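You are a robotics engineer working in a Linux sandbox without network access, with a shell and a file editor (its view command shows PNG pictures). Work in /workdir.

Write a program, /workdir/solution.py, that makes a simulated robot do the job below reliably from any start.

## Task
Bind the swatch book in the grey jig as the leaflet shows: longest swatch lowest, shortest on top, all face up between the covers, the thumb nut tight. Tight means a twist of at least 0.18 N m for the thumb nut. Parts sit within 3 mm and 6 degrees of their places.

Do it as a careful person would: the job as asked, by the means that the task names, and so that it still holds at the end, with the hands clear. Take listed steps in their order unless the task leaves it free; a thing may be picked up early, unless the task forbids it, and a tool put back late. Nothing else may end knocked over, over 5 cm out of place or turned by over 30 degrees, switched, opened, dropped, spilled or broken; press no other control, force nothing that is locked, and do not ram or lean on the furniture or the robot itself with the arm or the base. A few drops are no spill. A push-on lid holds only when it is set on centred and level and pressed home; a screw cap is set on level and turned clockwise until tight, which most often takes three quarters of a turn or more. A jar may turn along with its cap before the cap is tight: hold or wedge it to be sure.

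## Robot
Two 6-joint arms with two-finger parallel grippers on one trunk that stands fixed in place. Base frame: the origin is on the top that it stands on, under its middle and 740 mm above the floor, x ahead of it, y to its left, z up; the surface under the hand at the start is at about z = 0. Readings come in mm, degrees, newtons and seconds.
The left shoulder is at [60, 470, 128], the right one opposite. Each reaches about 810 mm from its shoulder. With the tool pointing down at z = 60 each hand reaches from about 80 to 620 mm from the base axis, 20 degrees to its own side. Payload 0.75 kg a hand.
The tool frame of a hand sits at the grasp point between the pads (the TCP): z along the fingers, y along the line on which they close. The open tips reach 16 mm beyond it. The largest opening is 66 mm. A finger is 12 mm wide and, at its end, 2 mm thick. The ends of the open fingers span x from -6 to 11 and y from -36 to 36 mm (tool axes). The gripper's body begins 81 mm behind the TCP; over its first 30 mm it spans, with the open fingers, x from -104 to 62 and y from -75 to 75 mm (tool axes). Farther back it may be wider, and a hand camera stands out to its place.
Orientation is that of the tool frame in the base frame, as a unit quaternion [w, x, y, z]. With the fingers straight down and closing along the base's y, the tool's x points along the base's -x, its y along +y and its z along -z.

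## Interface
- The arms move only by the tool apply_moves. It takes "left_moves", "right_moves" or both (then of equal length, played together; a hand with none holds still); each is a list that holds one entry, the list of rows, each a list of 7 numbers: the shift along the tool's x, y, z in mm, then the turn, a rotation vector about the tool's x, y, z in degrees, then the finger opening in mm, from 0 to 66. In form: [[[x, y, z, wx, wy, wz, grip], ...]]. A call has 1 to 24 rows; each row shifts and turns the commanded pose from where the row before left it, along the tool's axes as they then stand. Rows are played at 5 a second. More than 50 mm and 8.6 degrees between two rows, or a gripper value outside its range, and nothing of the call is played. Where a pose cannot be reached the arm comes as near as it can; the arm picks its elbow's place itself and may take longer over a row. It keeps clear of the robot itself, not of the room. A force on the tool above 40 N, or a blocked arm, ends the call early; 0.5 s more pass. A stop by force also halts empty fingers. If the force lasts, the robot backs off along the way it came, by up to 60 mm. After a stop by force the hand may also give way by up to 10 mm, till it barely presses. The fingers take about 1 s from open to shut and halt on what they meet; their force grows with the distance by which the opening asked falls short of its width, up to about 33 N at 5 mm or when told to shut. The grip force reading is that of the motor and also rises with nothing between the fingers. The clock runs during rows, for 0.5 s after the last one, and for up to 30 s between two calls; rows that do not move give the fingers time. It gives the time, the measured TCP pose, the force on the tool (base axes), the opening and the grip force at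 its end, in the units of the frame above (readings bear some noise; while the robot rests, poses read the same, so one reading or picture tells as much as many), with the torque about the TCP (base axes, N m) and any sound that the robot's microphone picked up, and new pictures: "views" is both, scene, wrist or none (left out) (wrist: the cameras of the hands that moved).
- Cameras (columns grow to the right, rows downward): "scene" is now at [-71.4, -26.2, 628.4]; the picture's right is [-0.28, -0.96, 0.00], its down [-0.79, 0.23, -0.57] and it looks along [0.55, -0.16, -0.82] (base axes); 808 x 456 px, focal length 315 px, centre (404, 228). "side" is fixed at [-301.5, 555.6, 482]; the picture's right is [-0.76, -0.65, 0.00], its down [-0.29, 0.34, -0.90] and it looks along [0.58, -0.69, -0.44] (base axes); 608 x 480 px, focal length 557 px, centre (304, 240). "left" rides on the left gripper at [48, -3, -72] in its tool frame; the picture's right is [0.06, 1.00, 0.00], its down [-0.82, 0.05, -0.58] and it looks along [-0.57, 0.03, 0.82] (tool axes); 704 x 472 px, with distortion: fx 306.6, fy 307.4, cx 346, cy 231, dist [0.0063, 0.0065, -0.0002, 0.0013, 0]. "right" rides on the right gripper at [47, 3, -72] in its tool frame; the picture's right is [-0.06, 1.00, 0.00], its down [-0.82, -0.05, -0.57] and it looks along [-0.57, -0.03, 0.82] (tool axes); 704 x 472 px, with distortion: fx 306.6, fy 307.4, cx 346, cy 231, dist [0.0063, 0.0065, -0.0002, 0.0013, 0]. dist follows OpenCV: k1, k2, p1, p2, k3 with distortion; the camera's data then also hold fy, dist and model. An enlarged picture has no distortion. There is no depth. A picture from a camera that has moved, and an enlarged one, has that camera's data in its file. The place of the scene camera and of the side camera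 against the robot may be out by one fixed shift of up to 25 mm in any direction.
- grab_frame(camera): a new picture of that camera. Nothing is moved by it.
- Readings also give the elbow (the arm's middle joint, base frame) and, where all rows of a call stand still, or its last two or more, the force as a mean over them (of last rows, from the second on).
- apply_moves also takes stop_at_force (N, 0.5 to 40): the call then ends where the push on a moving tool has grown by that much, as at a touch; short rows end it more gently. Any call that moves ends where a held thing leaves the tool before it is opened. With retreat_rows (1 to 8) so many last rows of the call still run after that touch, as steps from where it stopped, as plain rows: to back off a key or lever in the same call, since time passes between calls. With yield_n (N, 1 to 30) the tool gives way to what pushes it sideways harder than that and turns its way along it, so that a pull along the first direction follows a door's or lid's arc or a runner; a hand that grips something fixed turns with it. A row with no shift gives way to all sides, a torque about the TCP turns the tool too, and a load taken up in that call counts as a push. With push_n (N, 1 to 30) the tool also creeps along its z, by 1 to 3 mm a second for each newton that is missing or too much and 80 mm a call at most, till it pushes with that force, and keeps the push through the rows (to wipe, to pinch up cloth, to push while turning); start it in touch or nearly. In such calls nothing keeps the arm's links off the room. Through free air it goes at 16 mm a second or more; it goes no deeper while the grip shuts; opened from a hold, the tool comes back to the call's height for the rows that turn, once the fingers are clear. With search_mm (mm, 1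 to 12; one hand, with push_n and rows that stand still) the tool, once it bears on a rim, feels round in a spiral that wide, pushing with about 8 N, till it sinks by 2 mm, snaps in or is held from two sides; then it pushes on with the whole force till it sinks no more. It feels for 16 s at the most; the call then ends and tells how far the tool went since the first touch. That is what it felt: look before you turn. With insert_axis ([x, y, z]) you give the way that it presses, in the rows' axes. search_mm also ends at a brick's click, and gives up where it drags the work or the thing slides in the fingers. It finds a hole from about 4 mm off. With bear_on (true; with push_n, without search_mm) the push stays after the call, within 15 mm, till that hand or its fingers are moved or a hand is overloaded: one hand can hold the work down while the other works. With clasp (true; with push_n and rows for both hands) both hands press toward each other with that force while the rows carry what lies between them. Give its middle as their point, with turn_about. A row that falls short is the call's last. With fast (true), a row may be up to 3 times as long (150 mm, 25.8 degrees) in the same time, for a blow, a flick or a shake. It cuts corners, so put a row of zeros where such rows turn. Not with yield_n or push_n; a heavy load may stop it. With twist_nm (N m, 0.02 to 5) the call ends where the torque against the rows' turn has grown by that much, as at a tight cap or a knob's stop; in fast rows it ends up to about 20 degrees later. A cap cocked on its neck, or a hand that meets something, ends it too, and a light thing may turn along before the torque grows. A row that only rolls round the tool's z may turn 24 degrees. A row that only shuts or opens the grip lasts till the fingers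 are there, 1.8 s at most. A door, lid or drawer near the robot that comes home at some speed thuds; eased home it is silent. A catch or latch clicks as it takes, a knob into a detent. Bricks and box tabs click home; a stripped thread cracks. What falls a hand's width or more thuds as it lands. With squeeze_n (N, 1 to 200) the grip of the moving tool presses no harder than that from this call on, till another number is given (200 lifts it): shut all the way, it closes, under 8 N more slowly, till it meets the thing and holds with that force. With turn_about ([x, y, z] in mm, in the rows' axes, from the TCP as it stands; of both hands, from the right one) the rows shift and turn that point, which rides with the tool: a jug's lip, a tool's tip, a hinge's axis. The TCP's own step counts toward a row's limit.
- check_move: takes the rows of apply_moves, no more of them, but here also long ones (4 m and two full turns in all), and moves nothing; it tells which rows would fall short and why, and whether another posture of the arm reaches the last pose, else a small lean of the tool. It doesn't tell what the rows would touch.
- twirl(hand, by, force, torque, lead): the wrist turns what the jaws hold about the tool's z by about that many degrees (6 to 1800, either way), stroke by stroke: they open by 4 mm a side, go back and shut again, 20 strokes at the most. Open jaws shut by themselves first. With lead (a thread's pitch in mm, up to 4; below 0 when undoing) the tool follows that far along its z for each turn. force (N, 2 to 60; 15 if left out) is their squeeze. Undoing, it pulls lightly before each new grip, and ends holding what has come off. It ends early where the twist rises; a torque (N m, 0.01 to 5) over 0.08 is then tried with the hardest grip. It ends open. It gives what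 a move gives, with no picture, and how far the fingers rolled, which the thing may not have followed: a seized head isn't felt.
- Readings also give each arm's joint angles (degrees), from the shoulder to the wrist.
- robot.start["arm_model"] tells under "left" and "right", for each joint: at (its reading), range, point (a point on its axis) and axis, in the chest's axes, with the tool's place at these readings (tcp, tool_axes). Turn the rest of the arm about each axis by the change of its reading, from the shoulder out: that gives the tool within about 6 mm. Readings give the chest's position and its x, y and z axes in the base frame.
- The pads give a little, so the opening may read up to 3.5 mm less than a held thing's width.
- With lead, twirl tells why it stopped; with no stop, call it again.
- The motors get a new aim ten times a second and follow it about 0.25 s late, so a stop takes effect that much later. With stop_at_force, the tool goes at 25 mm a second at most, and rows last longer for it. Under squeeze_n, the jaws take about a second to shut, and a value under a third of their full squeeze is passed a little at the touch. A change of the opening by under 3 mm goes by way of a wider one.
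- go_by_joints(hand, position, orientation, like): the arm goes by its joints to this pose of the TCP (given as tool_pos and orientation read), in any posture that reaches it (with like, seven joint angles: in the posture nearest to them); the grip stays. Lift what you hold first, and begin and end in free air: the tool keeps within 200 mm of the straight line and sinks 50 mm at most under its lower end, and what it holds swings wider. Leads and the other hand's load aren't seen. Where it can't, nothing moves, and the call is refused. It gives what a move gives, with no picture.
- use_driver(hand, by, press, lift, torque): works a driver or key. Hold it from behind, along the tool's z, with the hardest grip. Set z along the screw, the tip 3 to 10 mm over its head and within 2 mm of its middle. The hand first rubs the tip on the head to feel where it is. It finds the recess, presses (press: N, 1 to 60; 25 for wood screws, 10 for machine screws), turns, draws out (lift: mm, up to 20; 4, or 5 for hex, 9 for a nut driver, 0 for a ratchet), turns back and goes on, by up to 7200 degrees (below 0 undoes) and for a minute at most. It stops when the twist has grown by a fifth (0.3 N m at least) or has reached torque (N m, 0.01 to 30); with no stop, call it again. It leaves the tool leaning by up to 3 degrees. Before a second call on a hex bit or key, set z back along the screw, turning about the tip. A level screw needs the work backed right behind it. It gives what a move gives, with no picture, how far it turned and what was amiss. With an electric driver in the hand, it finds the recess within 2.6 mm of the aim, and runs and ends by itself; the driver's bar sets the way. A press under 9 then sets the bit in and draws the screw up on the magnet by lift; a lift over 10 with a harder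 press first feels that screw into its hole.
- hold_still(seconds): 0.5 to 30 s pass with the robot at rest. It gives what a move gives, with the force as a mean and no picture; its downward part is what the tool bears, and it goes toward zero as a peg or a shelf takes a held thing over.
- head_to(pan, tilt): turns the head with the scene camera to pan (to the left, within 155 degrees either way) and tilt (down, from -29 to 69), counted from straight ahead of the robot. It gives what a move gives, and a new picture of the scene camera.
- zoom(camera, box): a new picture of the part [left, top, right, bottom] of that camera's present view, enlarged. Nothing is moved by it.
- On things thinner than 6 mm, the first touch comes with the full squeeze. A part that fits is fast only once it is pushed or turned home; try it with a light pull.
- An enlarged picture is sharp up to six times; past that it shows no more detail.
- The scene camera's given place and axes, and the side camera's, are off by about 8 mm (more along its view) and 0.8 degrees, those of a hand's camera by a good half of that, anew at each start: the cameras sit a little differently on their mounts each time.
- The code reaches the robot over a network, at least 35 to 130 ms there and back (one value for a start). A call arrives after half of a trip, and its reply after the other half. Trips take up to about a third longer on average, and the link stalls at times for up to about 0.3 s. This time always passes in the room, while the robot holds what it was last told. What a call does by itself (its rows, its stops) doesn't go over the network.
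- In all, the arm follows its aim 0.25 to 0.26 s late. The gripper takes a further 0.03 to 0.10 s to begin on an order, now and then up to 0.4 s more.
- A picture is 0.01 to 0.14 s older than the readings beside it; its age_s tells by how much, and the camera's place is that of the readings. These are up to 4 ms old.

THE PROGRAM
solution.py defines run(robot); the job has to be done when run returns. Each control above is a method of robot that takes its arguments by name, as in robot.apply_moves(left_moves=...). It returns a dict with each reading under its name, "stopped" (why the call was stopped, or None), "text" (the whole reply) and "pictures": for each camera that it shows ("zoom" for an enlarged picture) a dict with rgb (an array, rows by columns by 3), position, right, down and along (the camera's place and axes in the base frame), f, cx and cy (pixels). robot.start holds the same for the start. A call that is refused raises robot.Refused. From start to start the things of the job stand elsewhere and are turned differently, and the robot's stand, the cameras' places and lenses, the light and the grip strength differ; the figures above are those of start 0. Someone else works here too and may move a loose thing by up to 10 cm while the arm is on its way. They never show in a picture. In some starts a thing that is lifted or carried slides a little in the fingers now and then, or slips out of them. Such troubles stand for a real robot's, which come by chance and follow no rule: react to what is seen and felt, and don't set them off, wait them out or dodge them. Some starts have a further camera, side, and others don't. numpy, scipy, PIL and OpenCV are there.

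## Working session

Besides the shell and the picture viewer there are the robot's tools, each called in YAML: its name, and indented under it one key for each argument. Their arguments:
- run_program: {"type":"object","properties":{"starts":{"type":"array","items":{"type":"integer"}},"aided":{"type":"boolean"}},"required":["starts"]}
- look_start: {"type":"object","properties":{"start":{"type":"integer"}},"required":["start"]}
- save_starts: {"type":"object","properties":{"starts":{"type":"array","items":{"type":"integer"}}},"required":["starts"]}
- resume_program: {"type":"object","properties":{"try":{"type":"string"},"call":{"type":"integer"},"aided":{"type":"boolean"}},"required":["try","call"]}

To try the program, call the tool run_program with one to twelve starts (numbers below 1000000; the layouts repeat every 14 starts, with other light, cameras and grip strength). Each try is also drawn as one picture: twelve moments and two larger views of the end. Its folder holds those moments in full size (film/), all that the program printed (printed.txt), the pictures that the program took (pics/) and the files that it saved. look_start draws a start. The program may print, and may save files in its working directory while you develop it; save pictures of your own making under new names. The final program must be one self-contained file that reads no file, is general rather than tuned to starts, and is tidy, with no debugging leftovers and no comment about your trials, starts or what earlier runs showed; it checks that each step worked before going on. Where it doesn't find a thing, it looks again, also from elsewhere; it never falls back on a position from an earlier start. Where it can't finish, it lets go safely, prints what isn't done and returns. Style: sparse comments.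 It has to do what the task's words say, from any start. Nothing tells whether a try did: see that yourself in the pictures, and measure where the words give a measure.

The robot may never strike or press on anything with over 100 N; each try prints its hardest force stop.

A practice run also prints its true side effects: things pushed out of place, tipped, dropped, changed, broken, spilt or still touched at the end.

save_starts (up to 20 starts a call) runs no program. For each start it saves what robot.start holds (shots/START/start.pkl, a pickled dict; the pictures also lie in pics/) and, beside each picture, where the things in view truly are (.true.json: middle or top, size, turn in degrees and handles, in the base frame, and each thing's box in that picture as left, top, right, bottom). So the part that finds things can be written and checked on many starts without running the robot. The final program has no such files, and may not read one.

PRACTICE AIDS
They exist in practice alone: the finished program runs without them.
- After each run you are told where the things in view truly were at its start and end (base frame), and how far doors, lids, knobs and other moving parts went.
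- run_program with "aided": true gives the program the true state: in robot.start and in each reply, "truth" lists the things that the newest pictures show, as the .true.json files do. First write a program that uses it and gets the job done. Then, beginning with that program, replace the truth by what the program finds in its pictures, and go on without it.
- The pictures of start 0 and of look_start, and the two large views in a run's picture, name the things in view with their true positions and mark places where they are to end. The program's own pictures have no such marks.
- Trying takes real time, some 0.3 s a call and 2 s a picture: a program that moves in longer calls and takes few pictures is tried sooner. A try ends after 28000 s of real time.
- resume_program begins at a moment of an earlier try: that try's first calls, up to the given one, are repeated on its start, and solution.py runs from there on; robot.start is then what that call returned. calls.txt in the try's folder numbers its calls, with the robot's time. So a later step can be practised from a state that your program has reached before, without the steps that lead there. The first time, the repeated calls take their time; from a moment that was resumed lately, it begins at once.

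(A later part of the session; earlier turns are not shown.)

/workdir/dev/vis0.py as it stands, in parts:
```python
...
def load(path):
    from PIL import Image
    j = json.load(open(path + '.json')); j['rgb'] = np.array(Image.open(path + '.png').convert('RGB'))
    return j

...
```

View /workdir/pics/m.png

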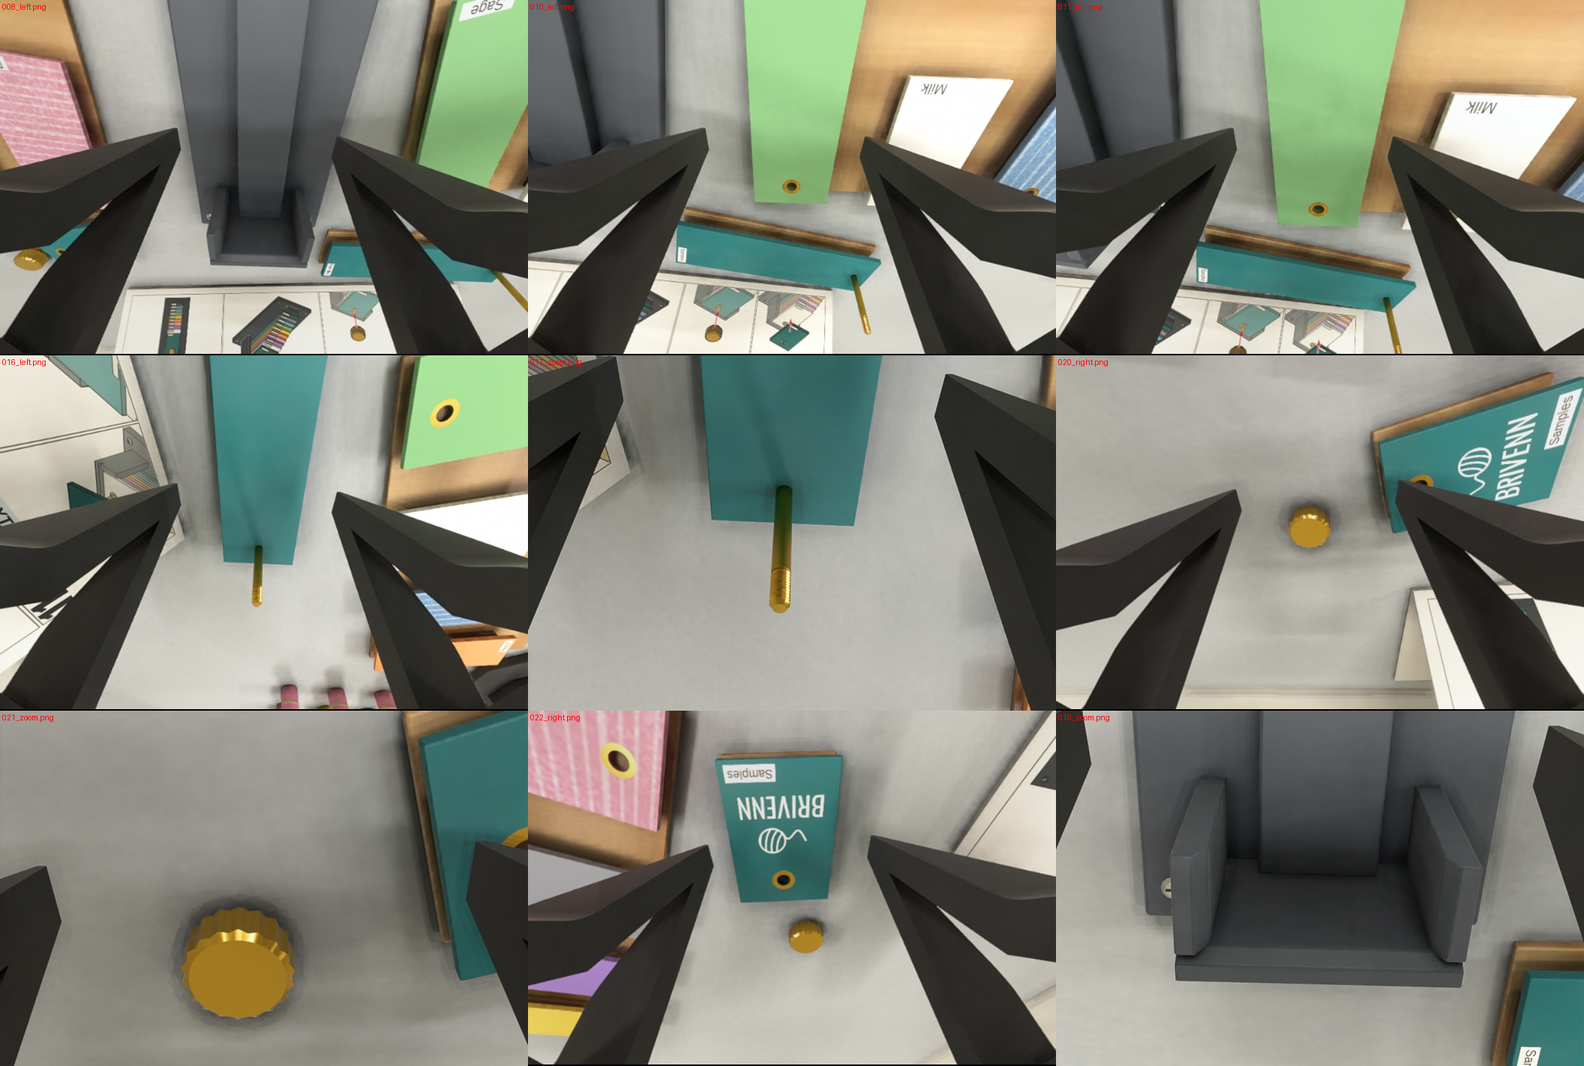

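```bash
mkdir -p /workdir/dev/src && cd /workdir/dev/src && cat > a_geom.py <<'E'
"""Binds the swatch book: back cover into the jig, swatches from the longest up, front cover, thumb nut."""
import cv2
import numpy as np
from scipy.spatial.transform import Rotation


class Trouble(Exception):
    """A step that did not work out."""


# Poses are 4x4 matrices, lengths are in mm and angles in degrees.

def frame(R=np.eye(3), p=(0, 0, 0)):
    T = np.eye(4)
    T[:3, :3], T[:3, 3] = R, p
    return T


def turn(vector):
    return Rotation.from_rotvec(np.asarray(vector, float), degrees=True).as_matrix()


def twist(step):
    return frame(turn(step[3:]), step[:3])


def untwist(T):
    return np.r_[T[:3, 3], Rotation.from_matrix(T[:3, :3]).as_rotvec(degrees=True)]


def shift(x=0, y=0, z=0, yaw=0):
    return twist([x, y, z, 0, 0, yaw])


def inv(T):
    return frame(T[:3, :3].T, -T[:3, :3].T @ T[:3, 3])


def act(T, points):
    return np.asarray(points, float) @ T[:3, :3].T + T[:3, 3]


def norm(v):
    return np.linalg.norm(v, axis=-1)


def unit(v):
    return v / np.maximum(norm(v), 1e-9)[..., None]


def square(M):
    u, _, vt = np.linalg.svd(M)
    return u @ vt


def yaw_of(T):
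    return np.degrees(np.arctan2(T[1, 0], T[0, 0]))


def tilt_of(T):
    return np.degrees(np.arccos(np.clip(T[2, 2], -1, 1)))


def levelling(T):
    """The smallest turn that stands the z axis of T upright."""
    return turn(unit(np.cross(T[:3, 2], [0, 0, 1])) * tilt_of(T))


def levelled(T):
    return frame(levelling(T) @ T[:3, :3], T[:3, 3])


DOWN = frame(np.diag([-1.0, 1.0, -1.0]))
E
cat > d_arm.py <<'E'


class Arm:
    """Brings the read tool pose onto a target by feeding each joint's lag forward."""

    JOINTS = [0, 1, 3, 4, 5, 6]

    def __init__(self, robot, name):
        self.robot, self.name = robot, name
        self.side = 1 if name == 'left' else -1
        model, chest = robot.start['arm_model'][name], np.array(robot.start['chest position'])
        self.zero, self.limits, points, axes = (np.array(model[k], float)[self.JOINTS]
                                                for k in ('at', 'range', 'point', 'axis'))
        self.points, self.axes = points + chest, unit(axes)
        self.home = frame(square(np.array(model['tool_axes']).T), model['tcp'] + chest)
        self.lean = np.eye(3)
        self.take(robot.start)
        self.grip = self.width
        self.aim = self.q.copy()
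        self.lag = np.array([0, -0.4, 0.2, 0.1, -0.1, 0]) + np.outer([-1, 1], [0.25, 0.7, 0.27, 0.2, 0.06, 0.18])
        self.way = np.zeros(6, int)

    def take(self, reply):
        w, x, y, z = reply[self.name + '_orientation']
        self.read = frame(Rotation.from_quat([x, y, z, w]).as_matrix(), reply[self.name + '_tool_pos'])
        self.q = self.solve(self.read, np.array(reply[self.name + '_joint angles'])[self.JOINTS])
        self.width = reply[self.name + '_width']
        self.reply = reply

    @property
    def pose(self):
        """The read pose, with the tilt of the hand as its camera last showed it."""
        return frame(self.lean @ self.read[:3, :3], self.read[:3, 3])

    def chain(self, q):
        T, axes, points = np.eye(4), [], []
        for axis, point, R in zip(self.axes, self.points, turn(self.axes * (q - self.zero)[:, None])):
            axes.append(T[:3, :3] @ axis)
            points.append(act(T, point))
            T = T @ frame(R, point - R @ point)
        T = T @ self.home
        return T, np.c_[np.radians(np.cross(axes, T[:3, 3] - np.array(points))), axes].T

    def solve(self, target, q):
        for _ in range(40):
            T, J = self.chain(q)
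            error = np.r_[target[:3, 3] - T[:3, 3], untwist(target @ inv(T))[3:]]
            if np.abs(error).max() < 1e-3:
                break
            step = np.linalg.solve(J.T @ J + 1e-3 * np.eye(6), J.T @ error)
            q = q + step * min(1, 15 / np.abs(step).max())
            q[2] = max(q[2], self.limits[2, 0])
        return q

    def joints_for(self, target, q=None, margin=2):
        """Joint angles for a target, or None if it is out of reach."""
        target = frame(self.lean.T @ target[:3, :3], target[:3, 3])
        q = self.solve(target, self.q if q is None else q)
        near = np.abs(untwist(inv(target) @ self.chain(q)[0])).max() < 0.1
        return q if near and np.all(q > self.limits[:, 0] + margin) and np.all(q < self.limits[:, 1] - margin) else None

    def play(self, rows, **options):
        for first in range(0, len(rows), 24):
            part = [[float(v) for v in row] for row in rows[first:first + 24]]
            self.take(self.robot.apply_moves(**{self.name + '_moves': [part]}, **options))
            if self.reply['stopped']:
                self.aim = self.q + self.lag.mean(0)
                return False
        return True

    def move(self, *targets, step=35, learn=True, **options):
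        """One pass along straight lines through the targets."""
        start, q, aim, way, rows = self.q, self.q, self.aim, self.way.copy(), []
        here, driven = self.pose, np.zeros(6, bool)
        for target in targets:
            delta = untwist(inv(here) @ target)
            count = int(max(norm(delta[:3]) / step, norm(delta[3:]) / 6)) + 1
            for k in range(1, count + 1):
                wanted = self.joints_for(here @ twist(delta * k / count), q, margin=-1)
                if wanted is None:
                    raise Trouble('the %s hand cannot reach there' % self.name)
                moving = np.abs(wanted - q) > 0.03
                way = np.where(moving, wanted > q, way).astype(int)
                q, driven = np.where(moving, wanted, q), driven | moving
                last, aim = aim, np.where(moving, wanted + self.lag[way, range(6)], aim)
                aim = np.clip(aim, self.limits[:, 0] + 0.5, self.limits[:, 1] - 0.5)
                row = untwist(inv(self.chain(last)[0]) @ self.chain(aim)[0])
                pieces = int(max(norm(row[:3]) / 49, norm(row[3:]) / 8.4)) + 1
                marks = [twist(row * i / pieces) for i in range(pieces + 1)]
                rows += [[*untwist(inv(a) @ b), self.grip] for a, b in zip(marks, marks[1:])]
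            here = target
        turned = way != self.way
        self.aim, self.way = aim, way
        if not self.play(rows, **options):
            return False
        if learn:
            change = np.where(driven, self.aim - self.q - self.lag[way, range(6)], 0)
            local = turned & (np.abs(q - start).max() < 3)
            self.lag[way, range(6)] += change
            self.lag[1 - way, range(6)] += np.where(local, 0, change)
        return True

    def miss(self, target):
        error = untwist(inv(target) @ self.pose)
        return max(norm(error[:3]), 2 * norm(error[3:]))

    def goto(self, *targets, within=2.0, step=35):
        """Moves through free air and settles on the last target."""
        for _ in range(7):
            if not self.move(*targets, step=step):
                raise Trouble('the %s hand met something: %s' % (self.name, self.reply['stopped']))
            targets = targets[-1:]
            if self.miss(targets[0]) < within:
                break

    def set_grip(self, opening, **options):
        self.grip = opening
        self.play([[0] * 6 + [opening]] * 3, **options)
E
cat > /workdir/dev/build.py <<'E'
import glob,sys
src=''.join(open(f).read() for f in sorted(glob.glob('/workdir/dev/src/*.py')))
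open('/workdir/dev/S.py','w').write(src)
if len(sys.argv)>1:
    open('/workdir/solution.py','w').write(src+('' if sys.argv[1]=='final' else '\n\n'+open(sys.argv[1]).read()))
E
cat > /workdir/dev/e1.py <<'E'
import pickle
np.set_printoptions(precision=2, suppress=True, linewidth=160)
def run(robot):
    out={'start':{k:v for k,v in robot.start.items()}}
    arms=[Arm(robot,n) for n in ('left','right')]
    for a in arms:
        T=shift(300,330*a.side,260)@DOWN
        for i in range(4):
            a.move(T); print(a.name,untwist(inv(T)@a.pose),a.lag.mean(0),np.diff(a.lag,axis=0)[0]/2)
    r=robot.head_to(pan=0,tilt=52); out['scene']=r
    p=r['pictures']['scene']
    R=np.column_stack([p['right'],p['down'],p['along']])
    out['zoom']=[]
    for x0,x1 in ((40,370),(300,660)):
        for y0,y1 in ((-640,30),(-30,640)):
            P=(np.array([[x,y,20] for x in (x0,x1) for y in (y0,y1)])-p['position'])@R
            uv=P[:,:2]/P[:,2:]*p['f']+[p['cx'],p['cy']]
            box=np.r_[np.maximum(uv.min(0),0),np.minimum(uv.max(0),[808,456])]
            out['zoom'].append(robot.zoom(camera='scene',box=[int(v) for v in box]))
    for n in ('left','right'): out[n]=robot.grab_frame(camera=n)
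    out['last']=arms[1].reply
    pickle.dump(out,open('out.pkl','wb'))
E
cd /workdir; python3 dev/build.py dev/e1.py; python3 -c "import solution"
```

```text
(no output)
```

run_program:
  starts: [0,1,2,3,4,5,6]
  aided: true

```text
start 0: the program crashed; ended at 5 s after 5 calls; force stops 0; side effects: none; picture: runs/007_start0/film.png
truly, at the start (base frame, mm): back cover middle [427.0, 163.0, 43.0], turned 20.0 degrees; grey swatch middle [246.0, -333.0, 18.0], turned -70.0 degrees; blue swatch middle [192.0, 181.0, 18.0], turned -65.0 degrees; green swatch middle [270.0, 30.0, 18.0], turned -65.0 degrees; yellow swatch middle [320.0, -488.0, 18.0], turned -70.0 degrees; orange swatch middle [172.0, 266.0, 18.0], turned -65.0 degrees; pink swatch middle [246.0, -243.0, 18.0], turned -70.0 degrees; purple swatch middle [308.0, -401.0, 18.0], turned -70.0 degrees; white swatch middle [261.0, 120.0, 18.0], turned -65.0 degrees; front cover middle [468.0, -219.0, 19.0], turned -153.0 degrees; thumb nut middle [431.0, -394.0, 8.0], turned -93.0 degrees; card rest middle [427.0, 163.0, 8.0], turned 20.0 degrees; card rest middle [210.0, 143.0, 8.0], turned -65.0 degrees; leaflet middle [631.0, -7.0, 133.0], turned -90.0 degrees; card rest middle [260.0, -373.0, 8.0], turned -70.0 degrees; card rest middle [468.0, -219.0, 8.0], turned -153.0 degrees
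truly, at the end (base frame, mm): back cover middle [427.0, 163.0, 43.0], turned 20.0 degrees; grey swatch middle [246.0, -333.0, 18.0], turned -70.0 degrees; blue swatch middle [192.0, 181.0, 18.0], turned -65.0 degrees; green swatch middle [270.0, 30.0, 18.0], turned -65.0 degrees; yellow swatch middle [320.0, -488.0, 18.0], turned -70.0 degrees; orange swatch middle [172.0, 266.0, 18.0], turned -65.0 degrees; pink swatch middle [246.0, -243.0, 18.0], turned -70.0 degrees; purple swatch middle [308.0, -401.0, 18.0], turned -70.0 degrees; white swatch middle [261.0, 120.0, 18.0], turned -65.0 degrees; front cover middle [468.0, -219.0, 19.0], turned -153.0 degrees; thumb nut middle [431.0, -394.0, 8.0], turned -93.0 degrees; rolled sock middle [322.0, 435.0, 22.0], turned -23.0 degrees; rolled sock middle [250.0, 435.0, 22.0], turned -90.0 degrees; rolled sock middle [394.0, 435.0, 22.0], turned 44.0 degrees; rolled face cloth middle [322.0, 510.0, 29.0], turned 178.0 degrees; rolled face cloth middle [250.0, 510.0, 29.0], turned -23.0 degrees
left [ 2.3   2.   -3.8   1.49 -0.8  -0.23] [ 0.77  1.03 -0.4  -0.8   0.5   0.46] [0.25 0.7  0.27 0.2  0.06 0.18]
left [ 1.4   0.7   5.2  -0.69  0.8   0.57] [ 0.69  0.87 -0.75 -0.71  0.49  0.68] [0.17 0.55 0.63 0.1  0.06 0.39]
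left [ 0.8  -0.7   0.3  -0.11  0.34 -0.11] [ 0.62  0.79 -0.66 -0.74  0.49  0.4 ] [0.25 0.63 0.63 0.07 0.06 0.39]
left [ 1.8   0.6   1.4  -0.23  0.23  0.23] [ 0.48  0.96 -0.87 -0.7   0.46  0.45] [0.25 0.63 0.42 0.02 0.09 0.35]
Traceback (most recent call last):
  File "solution.py", line 202, in run
    a.move(T); print(a.name,untwist(inv(T)@a.pose),a.lag.mean(0),np.diff(a.lag,axis=0)[0]/2)
    ~~~~~~^^^
  File "solution.py", line 167, in move
    if not self.play(rows, **options):
           ~~~~~~~~~^^^^^^^^^^^^^^^^^
  File "solution.py", line 138, in play
    self.take(self.robot.apply_moves(**{self.name + '_moves': [part]}, **options))
              ~~~~~~~~~~~~~~~~~~~~~~^^^^^^^^^^^^^^^^^^^^^^^^^^^^^^^^^^^^^^^^^^^^^
Refused: 66.1 is not a number from 0 to 66

start 1: the program crashed; ended at 0 s after 1 calls; force stops 0; side effects: none; picture: runs/007_start1/film.png
truly, at the start (base frame, mm): back cover middle [456.0, 215.0, 43.0], turned -25.0 degrees; grey swatch middle [255.0, -198.0, 18.0], turned -108.0 degrees; blue swatch middle [237.0, 327.0, 18.0], turned -101.0 degrees; green swatch middle [211.0, 158.0, 18.0], turned -101.0 degrees; yellow swatch middle [219.0, -365.0, 18.0], turned -108.0 degrees; orange swatch middle [270.0, 407.0, 18.0], turned -101.0 degrees; pink swatch middle [310.0, -126.0, 18.0], turned -108.0 degrees; purple swatch middle [262.0, -290.0, 18.0], turned -108.0 degrees; white swatch middle [257.0, 236.0, 18.0], turned -101.0 degrees; front cover middle [435.0, -200.0, 19.0], turned 167.0 degrees; thumb nut middle [501.0, -196.0, 8.0], turned -80.0 degrees; card rest middle [229.0, 285.0, 8.0], turned -101.0 degrees; card rest middle [456.0, 215.0, 8.0], turned -25.0 degrees; card rest middle [241.0, -238.0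, 8.0], turned -108.0 degrees; card rest middle [435.0, -200.0, 8.0], turned 167.0 degrees; leaflet middle [644.0, -35.0, 133.0], turned -90.0 degrees
truly, at the end (base frame, mm): back cover middle [456.0, 215.0, 43.0], turned -25.0 degrees; grey swatch middle [255.0, -198.0, 18.0], turned -108.0 degrees; blue swatch middle [237.0, 327.0, 18.0], turned -101.0 degrees; green swatch middle [211.0, 158.0, 18.0], turned -101.0 degrees; yellow swatch middle [219.0, -365.0, 18.0], turned -108.0 degrees; orange swatch middle [270.0, 407.0, 18.0], turned -101.0 degrees; pink swatch middle [310.0, -126.0, 18.0], turned -108.0 degrees; purple swatch middle [262.0, -290.0, 18.0], turned -108.0 degrees; white swatch middle [257.0, 236.0, 18.0], turned -101.0 degrees; front cover middle [435.0, -200.0, 19.0], turned 167.0 degrees; thumb nut middle [501.0, -196.0, 8.0], turned -80.0 degrees; card rest middle [229.0, 285.0, 8.0], turned -101.0 degrees; card rest middle [456.0, 215.0, 8.0], turned -25.0 degrees; card rest middle [241.0, -238.0, 8.0], turned -108.0 degrees; card rest middle [435.0, -200.0, 8.0], turned 167.0 degrees; leaflet middle [644.0, -35.0, 133.0], turned -90.0 degrees
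Traceback (most recent call last):
  File "solution.py", line 202, in run
    a.move(T); print(a.name,untwist(inv(T)@a.pose),a.lag.mean(0),np.diff(a.lag,axis=0)[0]/2)
    ~~~~~~^^^
  File "solution.py", line 167, in move
    if not self.play(rows, **options):
           ~~~~~~~~~^^^^^^^^^^^^^^^^^
  File "solution.py", line 138, in play
    self.take(self.robot.apply_moves(**{self.name + '_moves': [part]}, **options))
              ~~~~~~~~~~~~~~~~~~~~~~^^^^^^^^^^^^^^^^^^^^^^^^^^^^^^^^^^^^^^^^^^^^^
Refused: 66.1 is not a number from 0 to 66

start 2: the program ran to its end; ended at 10 s after 15 calls; force stops 0; side effects: none; picture: runs/007_start2/film.png
truly, at the start (base frame, mm): back cover middle [488.0, 282.0, 38.0], turned 1.0 degrees; grey swatch middle [227.0, -164.0, 18.0], turned -78.0 degrees; blue swatch middle [277.0, 330.0, 18.0], turned -110.0 degrees; green swatch middle [224.0, 169.0, 18.0], turned -110.0 degrees; yellow swatch middle [279.0, -327.0, 18.0], turned -78.0 degrees; orange swatch middle [323.0, 404.0, 18.0], turned -110.0 degrees; pink swatch middle [240.0, -75.0, 18.0], turned -78.0 degrees; purple swatch middle [280.0, -240.0, 18.0], turned -78.0 degrees; white swatch middle [282.0, 238.0, 18.0], turned -110.0 degrees; front cover middle [428.0, -61.0, 19.0], turned -171.0 degrees; thumb nut middle [426.0, -209.0, 8.0], turned -13.0 degrees; card rest middle [262.0, 291.0, 8.0], turned -110.0 degrees; card rest middle [454.0, 269.0, 8.0], turned -1.0 degrees; card rest middle [428.0, -61.0, 8.0], turned -171.0 degrees; card rest middle [236.0, -206.0, 8.0], turned -78.0 degrees; leaflet middle [620.0, 162.0, 133.0], turned -91.0 degrees
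truly, at the end (base frame, mm): back cover middle [488.0, 282.0, 38.0], turned 1.0 degrees; grey swatch middle [227.0, -164.0, 18.0], turned -78.0 degrees; blue swatch middle [277.0, 330.0, 18.0], turned -110.0 degrees; green swatch middle [224.0, 169.0, 18.0], turned -110.0 degrees; yellow swatch middle [279.0, -327.0, 18.0], turned -78.0 degrees; orange swatch middle [323.0, 404.0, 18.0], turned -110.0 degrees; pink swatch middle [240.0, -75.0, 18.0], turned -78.0 degrees; purple swatch middle [280.0, -240.0, 18.0], turned -78.0 degrees; white swatch middle [282.0, 238.0, 18.0], turned -110.0 degrees; front cover middle [428.0, -61.0, 19.0], turned -171.0 degrees; thumb nut middle [426.0, -209.0, 8.0], turned -13.0 degrees; card rest middle [262.0, 291.0, 8.0], turned -110.0 degrees; card rest middle [236.0, -206.0, 8.0], turned -78.0 degrees; card rest middle [454.0, 269.0, 8.0], turned -1.0 degrees; rolled sock middle [322.0, 585.0, 22.0], turned -23.0 degrees; rolled sock middle [250.0, 585.0, 22.0], turned -90.0 degrees
left [ 0.8   0.8  -2.5   0.46 -0.57 -0.46] [ 0.14  0.23  0.09 -0.02  0.1  -0.33] [0.25 0.7  0.27 0.2  0.06 0.18]
left [-0.5  -0.5   3.1  -0.23  0.34  0.11] [ 0.11  0.06 -0.04  0.    0.31 -0.27] [0.22 0.53 0.41 0.2  0.06 0.18]
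left [ 1.2   0.7   0.3  -0.34  0.34  0.11] [ 0.06  0.04 -0.06  0.   -0.1  -0.25] [0.27 0.55 0.41 0.2  0.06 0.2 ]
left [ 0.1  -1.   -1.1   0.57 -0.34  0.  ] [ 0.11  0.32 -0.06 -0.16  0.08 -0.24] [ 0.27  0.55  0.41  0.04 -0.12  0.2 ]
right [ 3.   -0.5  -3.4  -1.03 -0.46  0.11] [ 0.26  0.67 -0.14 -0.57  0.07  0.08] [0.25 0.7  0.27 0.2  0.06 0.18]
right [-1.1  -0.8   4.6   0.34  0.46  0.23] [ 0.36  0.46 -0.39 -0.53  0.24  0.07] [0.35 0.5  0.52 0.17 0.23 0.17]
right [ 0.7   0.   -0.6   0.    0.   -0.11] [ 0.29  0.52 -0.37 -0.53  0.12  0.07] [0.35 0.45 0.52 0.17 0.23 0.17]
right [-0.9   1.1   0.8  -0.23  0.11 -0.11] [ 0.33  0.4  -0.37 -0.53  0.21  0.25] [0.31 0.33 0.52 0.17 0.14 0.17]

start 3: the program crashed; ended at 5 s after 5 calls; force stops 0; side effects: none; picture: runs/007_start3/film.png
truly, at the start (base frame, mm): back cover middle [453.0, 165.0, 43.0], turned 0.0 degrees; grey swatch middle [289.0, -230.0, 18.0], turned -96.0 degrees; blue swatch middle [255.0, 295.0, 18.0], turned -75.0 degrees; green swatch middle [305.0, 132.0, 18.0], turned -75.0 degrees; yellow swatch middle [288.0, -401.0, 18.0], turned -96.0 degrees; orange swatch middle [251.0, 382.0, 18.0], turned -75.0 degrees; pink swatch middle [328.0, -149.0, 18.0], turned -96.0 degrees; purple swatch middle [316.0, -318.0, 18.0], turned -96.0 degrees; white swatch middle [312.0, 222.0, 18.0], turned -75.0 degrees; front cover middle [444.0, -172.0, 19.0], turned -163.0 degrees; thumb nut middle [484.0, -252.0, 8.0], turned 87.0 degrees; card rest middle [285.0, -272.0, 8.0], turned -96.0 degrees; card rest middle [453.0, 165.0, 8.0], turned 0.0 degrees; card rest middle [444.0, -172.0, 8.0], turned -163.0 degrees; card rest middle [266.0, 254.0, 8.0], turned -75.0 degrees; leaflet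 middle [629.0, 49.0, 133.0], turned -84.0 degrees
truly, at the end (base frame, mm): back cover middle [453.0, 165.0, 43.0], turned 0.0 degrees; grey swatch middle [289.0, -230.0, 18.0], turned -96.0 degrees; blue swatch middle [255.0, 295.0, 18.0], turned -75.0 degrees; green swatch middle [305.0, 132.0, 18.0], turned -75.0 degrees; yellow swatch middle [288.0, -401.0, 18.0], turned -96.0 degrees; orange swatch middle [251.0, 382.0, 18.0], turned -75.0 degrees; pink swatch middle [328.0, -149.0, 18.0], turned -96.0 degrees; purple swatch middle [316.0, -318.0, 18.0], turned -96.0 degrees; white swatch middle [312.0, 222.0, 18.0], turned -75.0 degrees; front cover middle [444.0, -172.0, 19.0], turned -163.0 degrees; thumb nut middle [484.0, -252.0, 8.0], turned 87.0 degrees; card rest middle [285.0, -272.0, 8.0], turned -96.0 degrees; card rest middle [444.0, -172.0, 8.0], turned -163.0 degrees; card rest middle [266.0, 254.0, 8.0], turned -75.0 degrees; rolled sock middle [322.0, 535.0, 22.0], turned -23.0 degrees; rolled sock middle [250.0, 535.0, 22.0], turned -90.0 degrees
left [ 1.4  -0.4  -3.2   1.15 -0.46 -0.23] [ 0.33  0.37  0.1  -0.67  0.21  0.03] [0.25 0.7  0.27 0.2  0.06 0.18]
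left [ 0.7   0.5   3.2  -0.57  0.46  0.46] [ 0.25  0.25 -0.1  -0.53  0.16  0.19] [0.16 0.58 0.47 0.07 0.06 0.33]
left [ 1.1   0.7   0.1  -0.23  0.   -0.23] [ 0.18  0.33 -0.28 -0.43  0.1  -0.16] [0.23 0.5  0.47 0.17 0.11 0.33]
left [-0.9   0.    1.3   0.11  0.23  0.46] [ 0.43  0.22 -0.33 -0.65  0.22  0.19] [ 0.23  0.39  0.47  0.17  0.11 -0.01]
Traceback (most recent call last):
  File "solution.py", line 202, in run
    a.move(T); print(a.name,untwist(inv(T)@a.pose),a.lag.mean(0),np.diff(a.lag,axis=0)[0]/2)
    ~~~~~~^^^
  File "solution.py", line 167, in move
    if not self.play(rows, **options):
           ~~~~~~~~~^^^^^^^^^^^^^^^^^
  File "solution.py", line 138, in play
    self.take(self.robot.apply_moves(**{self.name + '_moves': [part]}, **options))
              ~~~~~~~~~~~~~~~~~~~~~~^^^^^^^^^^^^^^^^^^^^^^^^^^^^^^^^^^^^^^^^^^^^^
Refused: 66.2 is not a number from 0 to 66

start 4: the program crashed; ended at 0 s after 1 calls; force stops 0; side effects: none; picture: runs/007_start4/film.png
truly, at the start (base frame, mm): back cover middle [409.0, 121.0, 43.0], turned 4.0 degrees; grey swatch middle [244.0, -279.0, 18.0], turned -93.0 degrees; blue swatch middle [206.0, 235.0, 18.0], turned -67.0 degrees; green swatch middle [276.0, 80.0, 18.0], turned -67.0 degrees; yellow swatch middle [255.0, -450.0, 18.0], turned -93.0 degrees; orange swatch middle [190.0, 320.0, 18.0], turned -67.0 degrees; pink swatch middle [278.0, -195.0, 18.0], turned -93.0 degrees; purple swatch middle [276.0, -365.0, 18.0], turned -93.0 degrees; white swatch middle [271.0, 170.0, 18.0], turned -67.0 degrees; front cover middle [453.0, -240.0, 19.0], turned -170.0 degrees; thumb nut middle [468.0, -334.0, 8.0], turned -98.0 degrees; card rest middle [409.0, 121.0, 8.0], turned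 4.0 degrees; card rest middle [242.0, -321.0, 8.0], turned -93.0 degrees; card rest middle [222.0, 196.0, 8.0], turned -67.0 degrees; card rest middle [453.0, -240.0, 8.0], turned -170.0 degrees; leaflet middle [640.0, 11.0, 133.0], turned -89.0 degrees
truly, at the end (base frame, mm): back cover middle [409.0, 121.0, 43.0], turned 4.0 degrees; grey swatch middle [244.0, -279.0, 18.0], turned -93.0 degrees; blue swatch middle [206.0, 235.0, 18.0], turned -67.0 degrees; green swatch middle [276.0, 80.0, 18.0], turned -67.0 degrees; yellow swatch middle [255.0, -450.0, 18.0], turned -93.0 degrees; orange swatch middle [190.0, 320.0, 18.0], turned -67.0 degrees; pink swatch middle [278.0, -195.0, 18.0], turned -93.0 degrees; purple swatch middle [276.0, -365.0, 18.0], turned -93.0 degrees; white swatch middle [271.0, 170.0, 18.0], turned -67.0 degrees; front cover middle [453.0, -240.0, 19.0], turned -170.0 degrees; thumb nut middle [468.0, -334.0, 8.0], turned -98.0 degrees; card rest middle [409.0, 121.0, 8.0], turned 4.0 degrees; card rest middle [242.0, -321.0, 8.0], turned -93.0 degrees; card rest middle [222.0, 196.0, 8.0], turned -67.0 degrees; card rest middle [453.0, -240.0, 8.0], turned -170.0 degrees; leaflet middle [640.0, 11.0, 133.0], turned -89.0 degrees
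Traceback (most recent call last):
  File "solution.py", line 202, in run
    a.move(T); print(a.name,untwist(inv(T)@a.pose),a.lag.mean(0),np.diff(a.lag,axis=0)[0]/2)
    ~~~~~~^^^
  File "solution.py", line 167, in move
    if not self.play(rows, **options):
           ~~~~~~~~~^^^^^^^^^^^^^^^^^
  File "solution.py", line 138, in play
    self.take(self.robot.apply_moves(**{self.name + '_moves': [part]}, **options))
              ~~~~~~~~~~~~~~~~~~~~~~^^^^^^^^^^^^^^^^^^^^^^^^^^^^^^^^^^^^^^^^^^^^^
Refused: 66.1 is not a number from 0 to 66

start 5: the program crashed; ended at 0 s after 1 calls; force stops 0; side effects: none; picture: runs/007_start5/film.png
truly, at the start (base frame, mm): back cover middle [450.0, 98.0, 43.0], turned 3.0 degrees; grey swatch middle [231.0, -291.0, 18.0], turned -81.0 degrees; blue swatch middle [283.0, 261.0, 18.0], turned -102.0 degrees; green swatch middle [254.0, 93.0, 18.0], turned -102.0 degrees; yellow swatch middle [276.0, -456.0, 18.0], turned -81.0 degrees; orange swatch middle [317.0, 340.0, 18.0], turned -102.0 degrees; pink swatch middle [247.0, -203.0, 18.0], turned -81.0 degrees; purple swatch middle [280.0, -369.0, 18.0], turned -81.0 degrees; white swatch middle [301.0, 170.0, 18.0], turned -102.0 degrees; front cover middle [433.0, -193.0, 19.0], turned 144.0 degrees; thumb nut middle [424.0, -359.0, 8.0], turned -99.0 degrees; card rest middle [450.0, 98.0, 8.0], turned 3.0 degrees; card rest middle [274.0, 219.0, 8.0], turned -102.0 degrees; card rest middle [433.0, -193.0, 8.0], turned 144.0 degrees; card rest middle [238.0, -333.0, 8.0], turned -81.0 degrees; leaflet middle [609.0, -66.0, 133.0], turned -89.0 degrees
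truly, at the end (base frame, mm): back cover middle [450.0, 98.0, 43.0], turned 3.0 degrees; grey swatch middle [231.0, -291.0, 18.0], turned -81.0 degrees; blue swatch middle [283.0, 261.0, 18.0], turned -102.0 degrees; green swatch middle [254.0, 93.0, 18.0], turned -102.0 degrees; yellow swatch middle [276.0, -456.0, 18.0], turned -81.0 degrees; orange swatch middle [317.0, 340.0, 18.0], turned -102.0 degrees; pink swatch middle [247.0, -203.0, 18.0], turned -81.0 degrees; purple swatch middle [280.0, -369.0, 18.0], turned -81.0 degrees; white swatch middle [301.0, 170.0, 18.0], turned -102.0 degrees; front cover middle [433.0, -193.0, 19.0], turned 144.0 degrees; thumb nut middle [424.0, -359.0, 8.0], turned -99.0 degrees; card rest middle [450.0, 98.0, 8.0], turned 3.0 degrees; card rest middle [274.0, 219.0, 8.0], turned -102.0 degrees; card rest middle [433.0, -193.0, 8.0], turned 144.0 degrees; card rest middle [238.0, -333.0, 8.0], turned -81.0 degrees; leaflet middle [609.0, -66.0, 133.0], turned -89.0 degrees
Traceback (most recent call last):
  File "solution.py", line 202, in run
    a.move(T); print(a.name,untwist(inv(T)@a.pose),a.lag.mean(0),np.diff(a.lag,axis=0)[0]/2)
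    ~~~~~~^^^
  File "solution.py", line 167, in move
    if not self.play(rows, **options):
           ~~~~~~~~~^^^^^^^^^^^^^^^^^
  File "solution.py", line 138, in play
    self.take(self.robot.apply_moves(**{self.name + '_moves': [part]}, **options))
              ~~~~~~~~~~~~~~~~~~~~~~^^^^^^^^^^^^^^^^^^^^^^^^^^^^^^^^^^^^^^^^^^^^^
Refused: 66.1 is not a number from 0 to 66

start 6: the program crashed; ended at 0 s after 1 calls; force stops 0; side effects: none; picture: runs/007_start6/film.png
truly, at the start (base frame, mm): back cover middle [384.0, 255.0, 43.0], turned -3.0 degrees; grey swatch middle [241.0, -181.0, 18.0], turned -70.0 degrees; blue swatch middle [253.0, 342.0, 18.0], turned -90.0 degrees; green swatch middle [258.0, 172.0, 18.0], turned -90.0 degrees; yellow swatch middle [317.0, -334.0, 18.0], turned -70.0 degrees; orange swatch middle [271.0, 427.0, 18.0], turned -90.0 degrees; pink swatch middle [239.0, -91.0, 18.0], turned -70.0 degrees; purple swatch middle [304.0, -248.0, 18.0], turned -70.0 degrees; white swatch middle [288.0, 257.0, 18.0], turned -90.0 degrees; front cover middle [461.0, -59.0, 19.0], turned -172.0 degrees; thumb nut middle [467.0, -248.0, 8.0], turned -80.0 degrees; card rest middle [461.0, -59.0, 8.0], turned -172.0 degrees; card rest middle [384.0, 255.0, 8.0], turned -3.0 degrees; card rest middle [253.0, 299.0, 8.0], turned -90.0 degrees; card rest middle [255.0, -220.0, 8.0], turned -70.0 degrees; leaflet middle [636.0, 107.0, 133.0], turned -96.0 degrees
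truly, at the end (base frame, mm): back cover middle [384.0, 255.0, 43.0], turned -3.0 degrees; grey swatch middle [241.0, -181.0, 18.0], turned -70.0 degrees; blue swatch middle [253.0, 342.0, 18.0], turned -90.0 degrees; green swatch middle [258.0, 172.0, 18.0], turned -90.0 degrees; yellow swatch middle [317.0, -334.0, 18.0], turned -70.0 degrees; orange swatch middle [271.0, 427.0, 18.0], turned -90.0 degrees; pink swatch middle [239.0, -91.0, 18.0], turned -70.0 degrees; purple swatch middle [304.0, -248.0, 18.0], turned -70.0 degrees; white swatch middle [288.0, 257.0, 18.0], turned -90.0 degrees; front cover middle [461.0, -59.0, 19.0], turned -172.0 degrees; thumb nut middle [467.0, -248.0, 8.0], turned -80.0 degrees; card rest middle [461.0, -59.0, 8.0], turned -172.0 degrees; card rest middle [384.0, 255.0, 8.0], turned -3.0 degrees; card rest middle [253.0, 299.0, 8.0], turned -90.0 degrees; card rest middle [255.0, -220.0, 8.0], turned -70.0 degrees; leaflet middle [636.0, 107.0, 133.0], turned -96.0 degrees
Traceback (most recent call last):
  File "solution.py", line 202, in run
    a.move(T); print(a.name,untwist(inv(T)@a.pose),a.lag.mean(0),np.diff(a.lag,axis=0)[0]/2)
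    ~~~~~~^^^
  File "solution.py", line 167, in move
    if not self.play(rows, **options):
           ~~~~~~~~~^^^^^^^^^^^^^^^^^
  File "solution.py", line 138, in play
    self.take(self.robot.apply_moves(**{self.name + '_moves': [part]}, **options))
              ~~~~~~~~~~~~~~~~~~~~~~^^^^^^^^^^^^^^^^^^^^^^^^^^^^^^^^^^^^^^^^^^^^^
Refused: 66.1 is not a number from 0 to 66
```

```bash
cd /workdir; sed -i 's/self.grip = self.width/self.grip = 66/' dev/src/d_arm.py
cat > dev/e2.py <<'E'
import pickle
np.set_printoptions(precision=2, suppress=True, linewidth=160)
def jmove(a,dq,n=1,hold=0):
    rows=[]
    for k in range(n):
        new=a.aim+dq/n
        rows.append([*untwist(inv(a.chain(a.aim)[0])@a.chain(new)[0]),66]); a.aim=new
    a.play(rows+[[0]*6+[66]]*hold)
    return a.aim.copy(),a.q.copy(),np.array(a.reply[a.name+'_joint angles'])[a.JOINTS]
def run(robot):
    arms=[Arm(robot,n) for n in ('left','right')]
    for a in arms: a.move(shift(300,330*a.side,260)@DOWN)
    out=[]
    for a in arms:
        for p in ((300,330*a.side,260),(300,350*a.side,90),(330,20*a.side,110)):
            a.move(shift(*p)@DOWN)
            rec=[(a.aim.copy(),a.q.copy(),None),jmove(a,np.zeros(6),1,4)]
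            pat=np.array([1,1,1,1,1,1.])
            for s,n in ((1.6,2),(0,4),(.15,1),(.15,1),(.15,1),(-2.4,2),(0,4),(-.15,1),(-.15,1),(-.15,1),(2.4,1),(0,4)):
                rec.append(jmove(a,s*pat,n))
            out.append((a.name,p,rec))
        a.move(shift(300,330*a.side,260)@DOWN)
    pickle.dump(out,open('out.pkl','wb'))
E
python3 dev/build.py dev/e2.py
```

```text
(no output)
```

run_program:
  starts: [4,9]
  aided: true

```text
start 4: the program ran to its end; ended at 101 s after 88 calls; force stops 0; side effects: none; picture: runs/008_start4/film.png
truly, at the start (base frame, mm): back cover middle [409.0, 121.0, 43.0], turned 4.0 degrees; grey swatch middle [244.0, -279.0, 18.0], turned -93.0 degrees; blue swatch middle [206.0, 235.0, 18.0], turned -67.0 degrees; green swatch middle [276.0, 80.0, 18.0], turned -67.0 degrees; yellow swatch middle [255.0, -450.0, 18.0], turned -93.0 degrees; orange swatch middle [190.0, 320.0, 18.0], turned -67.0 degrees; pink swatch middle [278.0, -195.0, 18.0], turned -93.0 degrees; purple swatch middle [276.0, -365.0, 18.0], turned -93.0 degrees; white swatch middle [271.0, 170.0, 18.0], turned -67.0 degrees; front cover middle [453.0, -240.0, 19.0], turned -170.0 degrees; thumb nut middle [468.0, -334.0, 8.0], turned -98.0 degrees; card rest middle [409.0, 121.0, 8.0], turned 4.0 degrees; card rest middle [242.0, -321.0, 8.0], turned -93.0 degrees; card rest middle [222.0, 196.0, 8.0], turned -67.0 degrees; card rest middle [453.0, -240.0, 8.0], turned -170.0 degrees; leaflet middle [640.0, 11.0, 133.0], turned -89.0 degrees
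truly, at the end (base frame, mm): back cover middle [409.0, 121.0, 43.0], turned 4.0 degrees; grey swatch middle [244.0, -279.0, 18.0], turned -93.0 degrees; blue swatch middle [206.0, 235.0, 18.0], turned -67.0 degrees; green swatch middle [276.0, 80.0, 18.0], turned -67.0 degrees; yellow swatch middle [255.0, -450.0, 18.0], turned -93.0 degrees; orange swatch middle [190.0, 320.0, 18.0], turned -67.0 degrees; pink swatch middle [278.0, -195.0, 18.0], turned -93.0 degrees; purple swatch middle [276.0, -365.0, 18.0], turned -93.0 degrees; white swatch middle [271.0, 170.0, 18.0], turned -67.0 degrees; front cover middle [453.0, -240.0, 19.0], turned -170.0 degrees; thumb nut middle [468.0, -334.0, 8.0], turned -98.0 degrees; card rest middle [242.0, -321.0, 8.0], turned -93.0 degrees; rolled sock middle [322.0, 485.0, 22.0], turned -23.0 degrees; rolled sock middle [250.0, 485.0, 22.0], turned -90.0 degrees; card rest middle [222.0, 196.0, 8.0], turned -67.0 degrees; rolled sock middle [394.0, 485.0, 22.0], turned 44.0 degrees

start 9: the program ran to its end; ended at 100 s after 88 calls; force stops 0; side effects: none; picture: runs/008_start9/film.png
truly, at the start (base frame, mm): back cover middle [466.0, 265.0, 43.0], turned 3.0 degrees; grey swatch middle [228.0, -143.0, 18.0], turned -109.0 degrees; blue swatch middle [320.0, 344.0, 18.0], turned -91.0 degrees; green swatch middle [323.0, 174.0, 18.0], turned -91.0 degrees; yellow swatch middle [189.0, -310.0, 18.0], turned -109.0 degrees; orange swatch middle [339.0, 429.0, 18.0], turned -91.0 degrees; pink swatch middle [284.0, -73.0, 18.0], turned -109.0 degrees; purple swatch middle [234.0, -235.0, 18.0], turned -109.0 degrees; white swatch middle [355.0, 259.0, 18.0], turned -91.0 degrees; front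 cover middle [450.0, -6.0, 19.0], turned -168.0 degrees; thumb nut middle [497.0, -225.0, 8.0], turned -66.0 degrees; card rest middle [319.0, 302.0, 8.0], turned -91.0 degrees; card rest middle [466.0, 265.0, 8.0], turned 3.0 degrees; card rest middle [450.0, -6.0, 8.0], turned -168.0 degrees; card rest middle [214.0, -183.0, 8.0], turned -109.0 degrees; leaflet middle [654.0, 35.0, 133.0], turned -93.0 degrees
truly, at the end (base frame, mm): back cover middle [466.0, 265.0, 43.0], turned 3.0 degrees; grey swatch middle [228.0, -143.0, 18.0], turned -109.0 degrees; blue swatch middle [320.0, 344.0, 18.0], turned -91.0 degrees; green swatch middle [323.0, 174.0, 18.0], turned -91.0 degrees; yellow swatch middle [189.0, -310.0, 18.0], turned -109.0 degrees; orange swatch middle [339.0, 429.0, 18.0], turned -91.0 degrees; pink swatch middle [284.0, -73.0, 18.0], turned -109.0 degrees; purple swatch middle [234.0, -235.0, 18.0], turned -109.0 degrees; white swatch middle [355.0, 259.0, 18.0], turned -91.0 degrees; front cover middle [450.0, -6.0, 19.0], turned -168.0 degrees; thumb nut middle [497.0, -225.0, 8.0], turned -66.0 degrees; card rest middle [319.0, 302.0, 8.0], turned -91.0 degrees; card rest middle [214.0, -183.0, 8.0], turned -109.0 degrees; card rest middle [466.0, 265.0, 8.0], turned 3.0 degrees; rolled sock middle [322.0, 585.0, 22.0], turned -23.0 degrees; rolled sock middle [250.0, 585.0, 22.0], turned -90.0 degrees
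```

```bash
cd /workdir; python3 - <<'E'
import pickle,numpy as np
np.set_printoptions(precision=2,suppress=True,linewidth=200)
for s in (4,9):
    for n,p,rec in pickle.load(open(f'runs/008_start{s}/out.pkl','rb')):
        lag=np.array([a-q for a,q,_ in rec])
        plus=lag[[3,4,5,6]].mean(0); minus=lag[[8,9,10,11]].mean(0)
        print(s,n,p,'d',(plus-minus)/2,'b',(plus+minus)/2,'q',rec[0][1].round(0))
        if s==4 and n=='left':
            print((lag-(plus+minus)/2).T)
E
```

```text
4 left (300, 330, 260) d [0.2  0.38 0.54 0.21 0.09 0.07] b [ 0.59  0.48 -0.62 -0.6   0.36  0.48] q [ 30. -14. 100.   0.  95.  30.]
[[ 0.34  0.35  0.24  0.19  0.28  0.11  0.22 -0.35 -0.28 -0.21 -0.32  0.02 -0.05 -0.15]
 [ 0.32  0.28  0.36  0.33  0.37  0.49  0.32 -0.44 -0.41 -0.33 -0.42 -0.36  0.49  0.5 ]
 [-0.48 -0.42  0.67  0.63  0.58  0.47  0.49 -0.61 -0.55 -0.62 -0.44 -0.56  0.64  0.48]
 [-0.23 -0.23  0.15  0.19  0.13  0.32  0.2  -0.01 -0.05 -0.22 -0.14 -0.42  0.29  0.31]
 [ 0.02  0.    0.19  0.1   0.01  0.14  0.1  -0.07 -0.01 -0.05 -0.19 -0.11  0.13  0.12]
 [-0.03 -0.03  0.12  0.07  0.15 -0.02  0.07 -0.22 -0.16 -0.09 -0.18  0.15 -0.17 -0.37]]
4 left (300, 350, 90) d [0.3  0.48 0.38 0.08 0.17 0.26] b [ 0.27  0.28 -0.3  -0.91  0.3   0.58] q [ 27. -10. 128.  -0.  62.  26.]
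[[-0.48 -0.21  0.16  0.12  0.22  0.46  0.39 -0.17 -0.19 -0.17 -0.36 -0.47  0.04  0.01]
 [ 0.48  0.41  0.71  0.52  0.38  0.38  0.64 -0.46 -0.44 -0.51 -0.5  -0.48  0.5   0.48]
 [ 0.67  0.51  0.47  0.46  0.41  0.47  0.18 -0.6  -0.47 -0.2  -0.32 -0.53  0.1   0.07]
 [ 0.26  0.09  0.3   0.17  0.18 -0.13  0.1  -0.19 -0.14 -0.12 -0.04 -0.02  0.33  0.15]
 [-0.62 -0.43  0.07  0.08  0.25  0.09  0.26 -0.17 -0.22 -0.31 -0.24  0.08  0.5   0.5 ]
 [-0.64 -0.29  0.07 -0.02  0.16  0.51  0.41 -0.17 -0.1  -0.17 -0.35 -0.44 -0.17 -0.11]]
4 left (330, 20, 110) d [0.19 0.82 0.25 0.17 0.05 0.19] b [ 0.01 -0.25 -0.17  0.12  0.05 -0.19] q [60. 36. 59. -1. 85. 59.]
[[-0.05 -0.06  0.15  0.14  0.22  0.12  0.27 -0.   -0.01 -0.2  -0.27 -0.26 -0.03 -0.09]
 [ 1.42  1.21  1.05  0.96  0.97  0.64  0.7  -0.71 -0.67 -0.82 -0.91 -0.87  0.91  0.98]
 [-1.63 -1.13 -0.09 -0.01  0.19  0.31  0.52 -0.85 -0.74 -0.42  0.03  0.12  0.44  0.2 ]
 [-0.2  -0.01  0.16  0.11  0.11  0.22  0.23 -0.2  -0.06 -0.13 -0.28 -0.2   0.19  0.24]
 [ 0.39  0.21  0.31  0.17  0.19 -0.06 -0.1   0.09  0.16 -0.15 -0.28  0.07  0.33  0.4 ]
 [ 0.57  0.09  0.19  0.19  0.17  0.07  0.35 -0.11 -0.13 -0.21 -0.27 -0.17  0.25  0.18]]
4 right (300, -330, 260) d [ 0.22  0.44  0.58  0.18 -0.03 -0.02] b [ 0.06  0.03 -0.01  0.02 -0.07  0.08] q [ 30. -15. 101.   0.  95.  30.]
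4 right (300, -350, 90) d [0.29 0.38 0.41 0.12 0.09 0.21] b [ 0.03 -0.03  0.01  0.07  0.01  0.07] q [ 27. -10. 128.  -0.  61.  26.]
4 right (330, -20, 110) d [0.36 0.74 0.37 0.01 0.06 0.3 ] b [ 0.01 -1.25  1.06  0.6  -0.57 -0.18] q [59. 37. 58. -0. 86. 59.]
9 left (300, 330, 260) d [ 0.13  0.38  0.55  0.24 -0.05 -0.09] b [ 0.28  0.32 -0.51 -0.26  0.27  0.21] q [ 30. -15. 100.   0.  95.  30.]
9 left (300, 350, 90) d [0.38 0.34 0.38 0.16 0.16 0.34] b [-0.01 -0.01 -0.23 -0.2   0.27 -0.  ] q [ 27. -10. 129.   0.  61.  26.]
9 left (330, 20, 110) d [0.29 0.76 0.23 0.15 0.17 0.35] b [ 0.05 -0.78  0.12  0.41  0.01  0.01] q [59. 37. 58. -1. 86. 59.]
9 right (300, -330, 260) d [0.16 0.36 0.43 0.19 0.08 0.26] b [ 0.7   0.5  -0.78 -0.5   0.51  0.89] q [ 30. -15. 101.  -0.  95.  30.]
9 right (300, -350, 90) d [0.17 0.45 0.37 0.18 0.13 0.2 ] b [ 0.23  0.01 -0.33 -0.7   0.62  0.62] q [ 27. -10. 129.   0.  62.  27.]
9 right (330, -20, 110) d [ 0.25  0.95 -0.03  0.15  0.3   0.27] b [ 0.11 -0.58  0.36  0.03 -0.2   0.18] q [59. 37. 58. -1. 85. 59.]
```

```bash
cd /workdir; head -c 600 runs/008_start4/calls.txt; cat > dev/e3.py <<'E'
import pickle
np.set_printoptions(precision=2, suppress=True, linewidth=200)
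def run(robot):
    arms=[Arm(robot,n) for n in ('left','right')]
    for a in arms: a.move(shift(300,330*a.side,260)@DOWN)
    a=arms[0]; out={}
    a.move(shift(330,20,150)@DOWN)
    def rows(tag,rr,n):
        rec=out.setdefault(tag,[])
        for i in range(n):
            a.play([[*r,0,0,0,66] for r in rr]); rec.append(np.r_[a.read[:3,3],a.q,a.reply['left_joint angles']])
    rows('pre',[[0,0,5]]*3,1)
    rows('z.3',[[0,0,.3]],12)
    rows('z.3x10',[[0,0,.3]]*10,4)
    rows('z2',[[0,0,2]],10)
    rows('hold',[[0,0,0]],4)
    rows('cycle',[[0,0,-25],[0,0,0],[0,0,10],[0,0,10],[0,0,5]],14)
    rows('prey',[[0,5,0]]*3,1)
    rows('y.3',[[0,.3,0]],12)
    rows('y1',[[0,1,0]],12)
    pickle.dump(out,open('out.pkl','wb'))
E
python3 dev/build.py dev/e3.py
```

```text
1 2.3 s apply_moves
2 3.3 s apply_moves
3 4.1 s apply_moves
4 5.7 s apply_moves
5 6.8 s apply_moves
6 8.2 s apply_moves
7 8.9 s apply_moves
8 9.8 s apply_moves
9 10.6 s apply_moves
10 11.6 s apply_moves
11 13.0 s apply_moves
12 13.8 s apply_moves
13 14.7 s apply_moves
14 15.5 s apply_moves
15 16.3 s apply_moves
16 17.7 s apply_moves
17 19.4 s apply_moves
18 21.0 s apply_moves
19 22.1 s apply_moves
20 23.5 s apply_moves
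21 24.3 s apply_moves
22 25.1 s apply_moves
23 25.9 s apply_moves
24 27.0 s apply_moves
25 28.4 s apply_moves
26 29.2 s apply_moves
27 30.0 s apply_moves
28 30.8 s apply_moves
2
```

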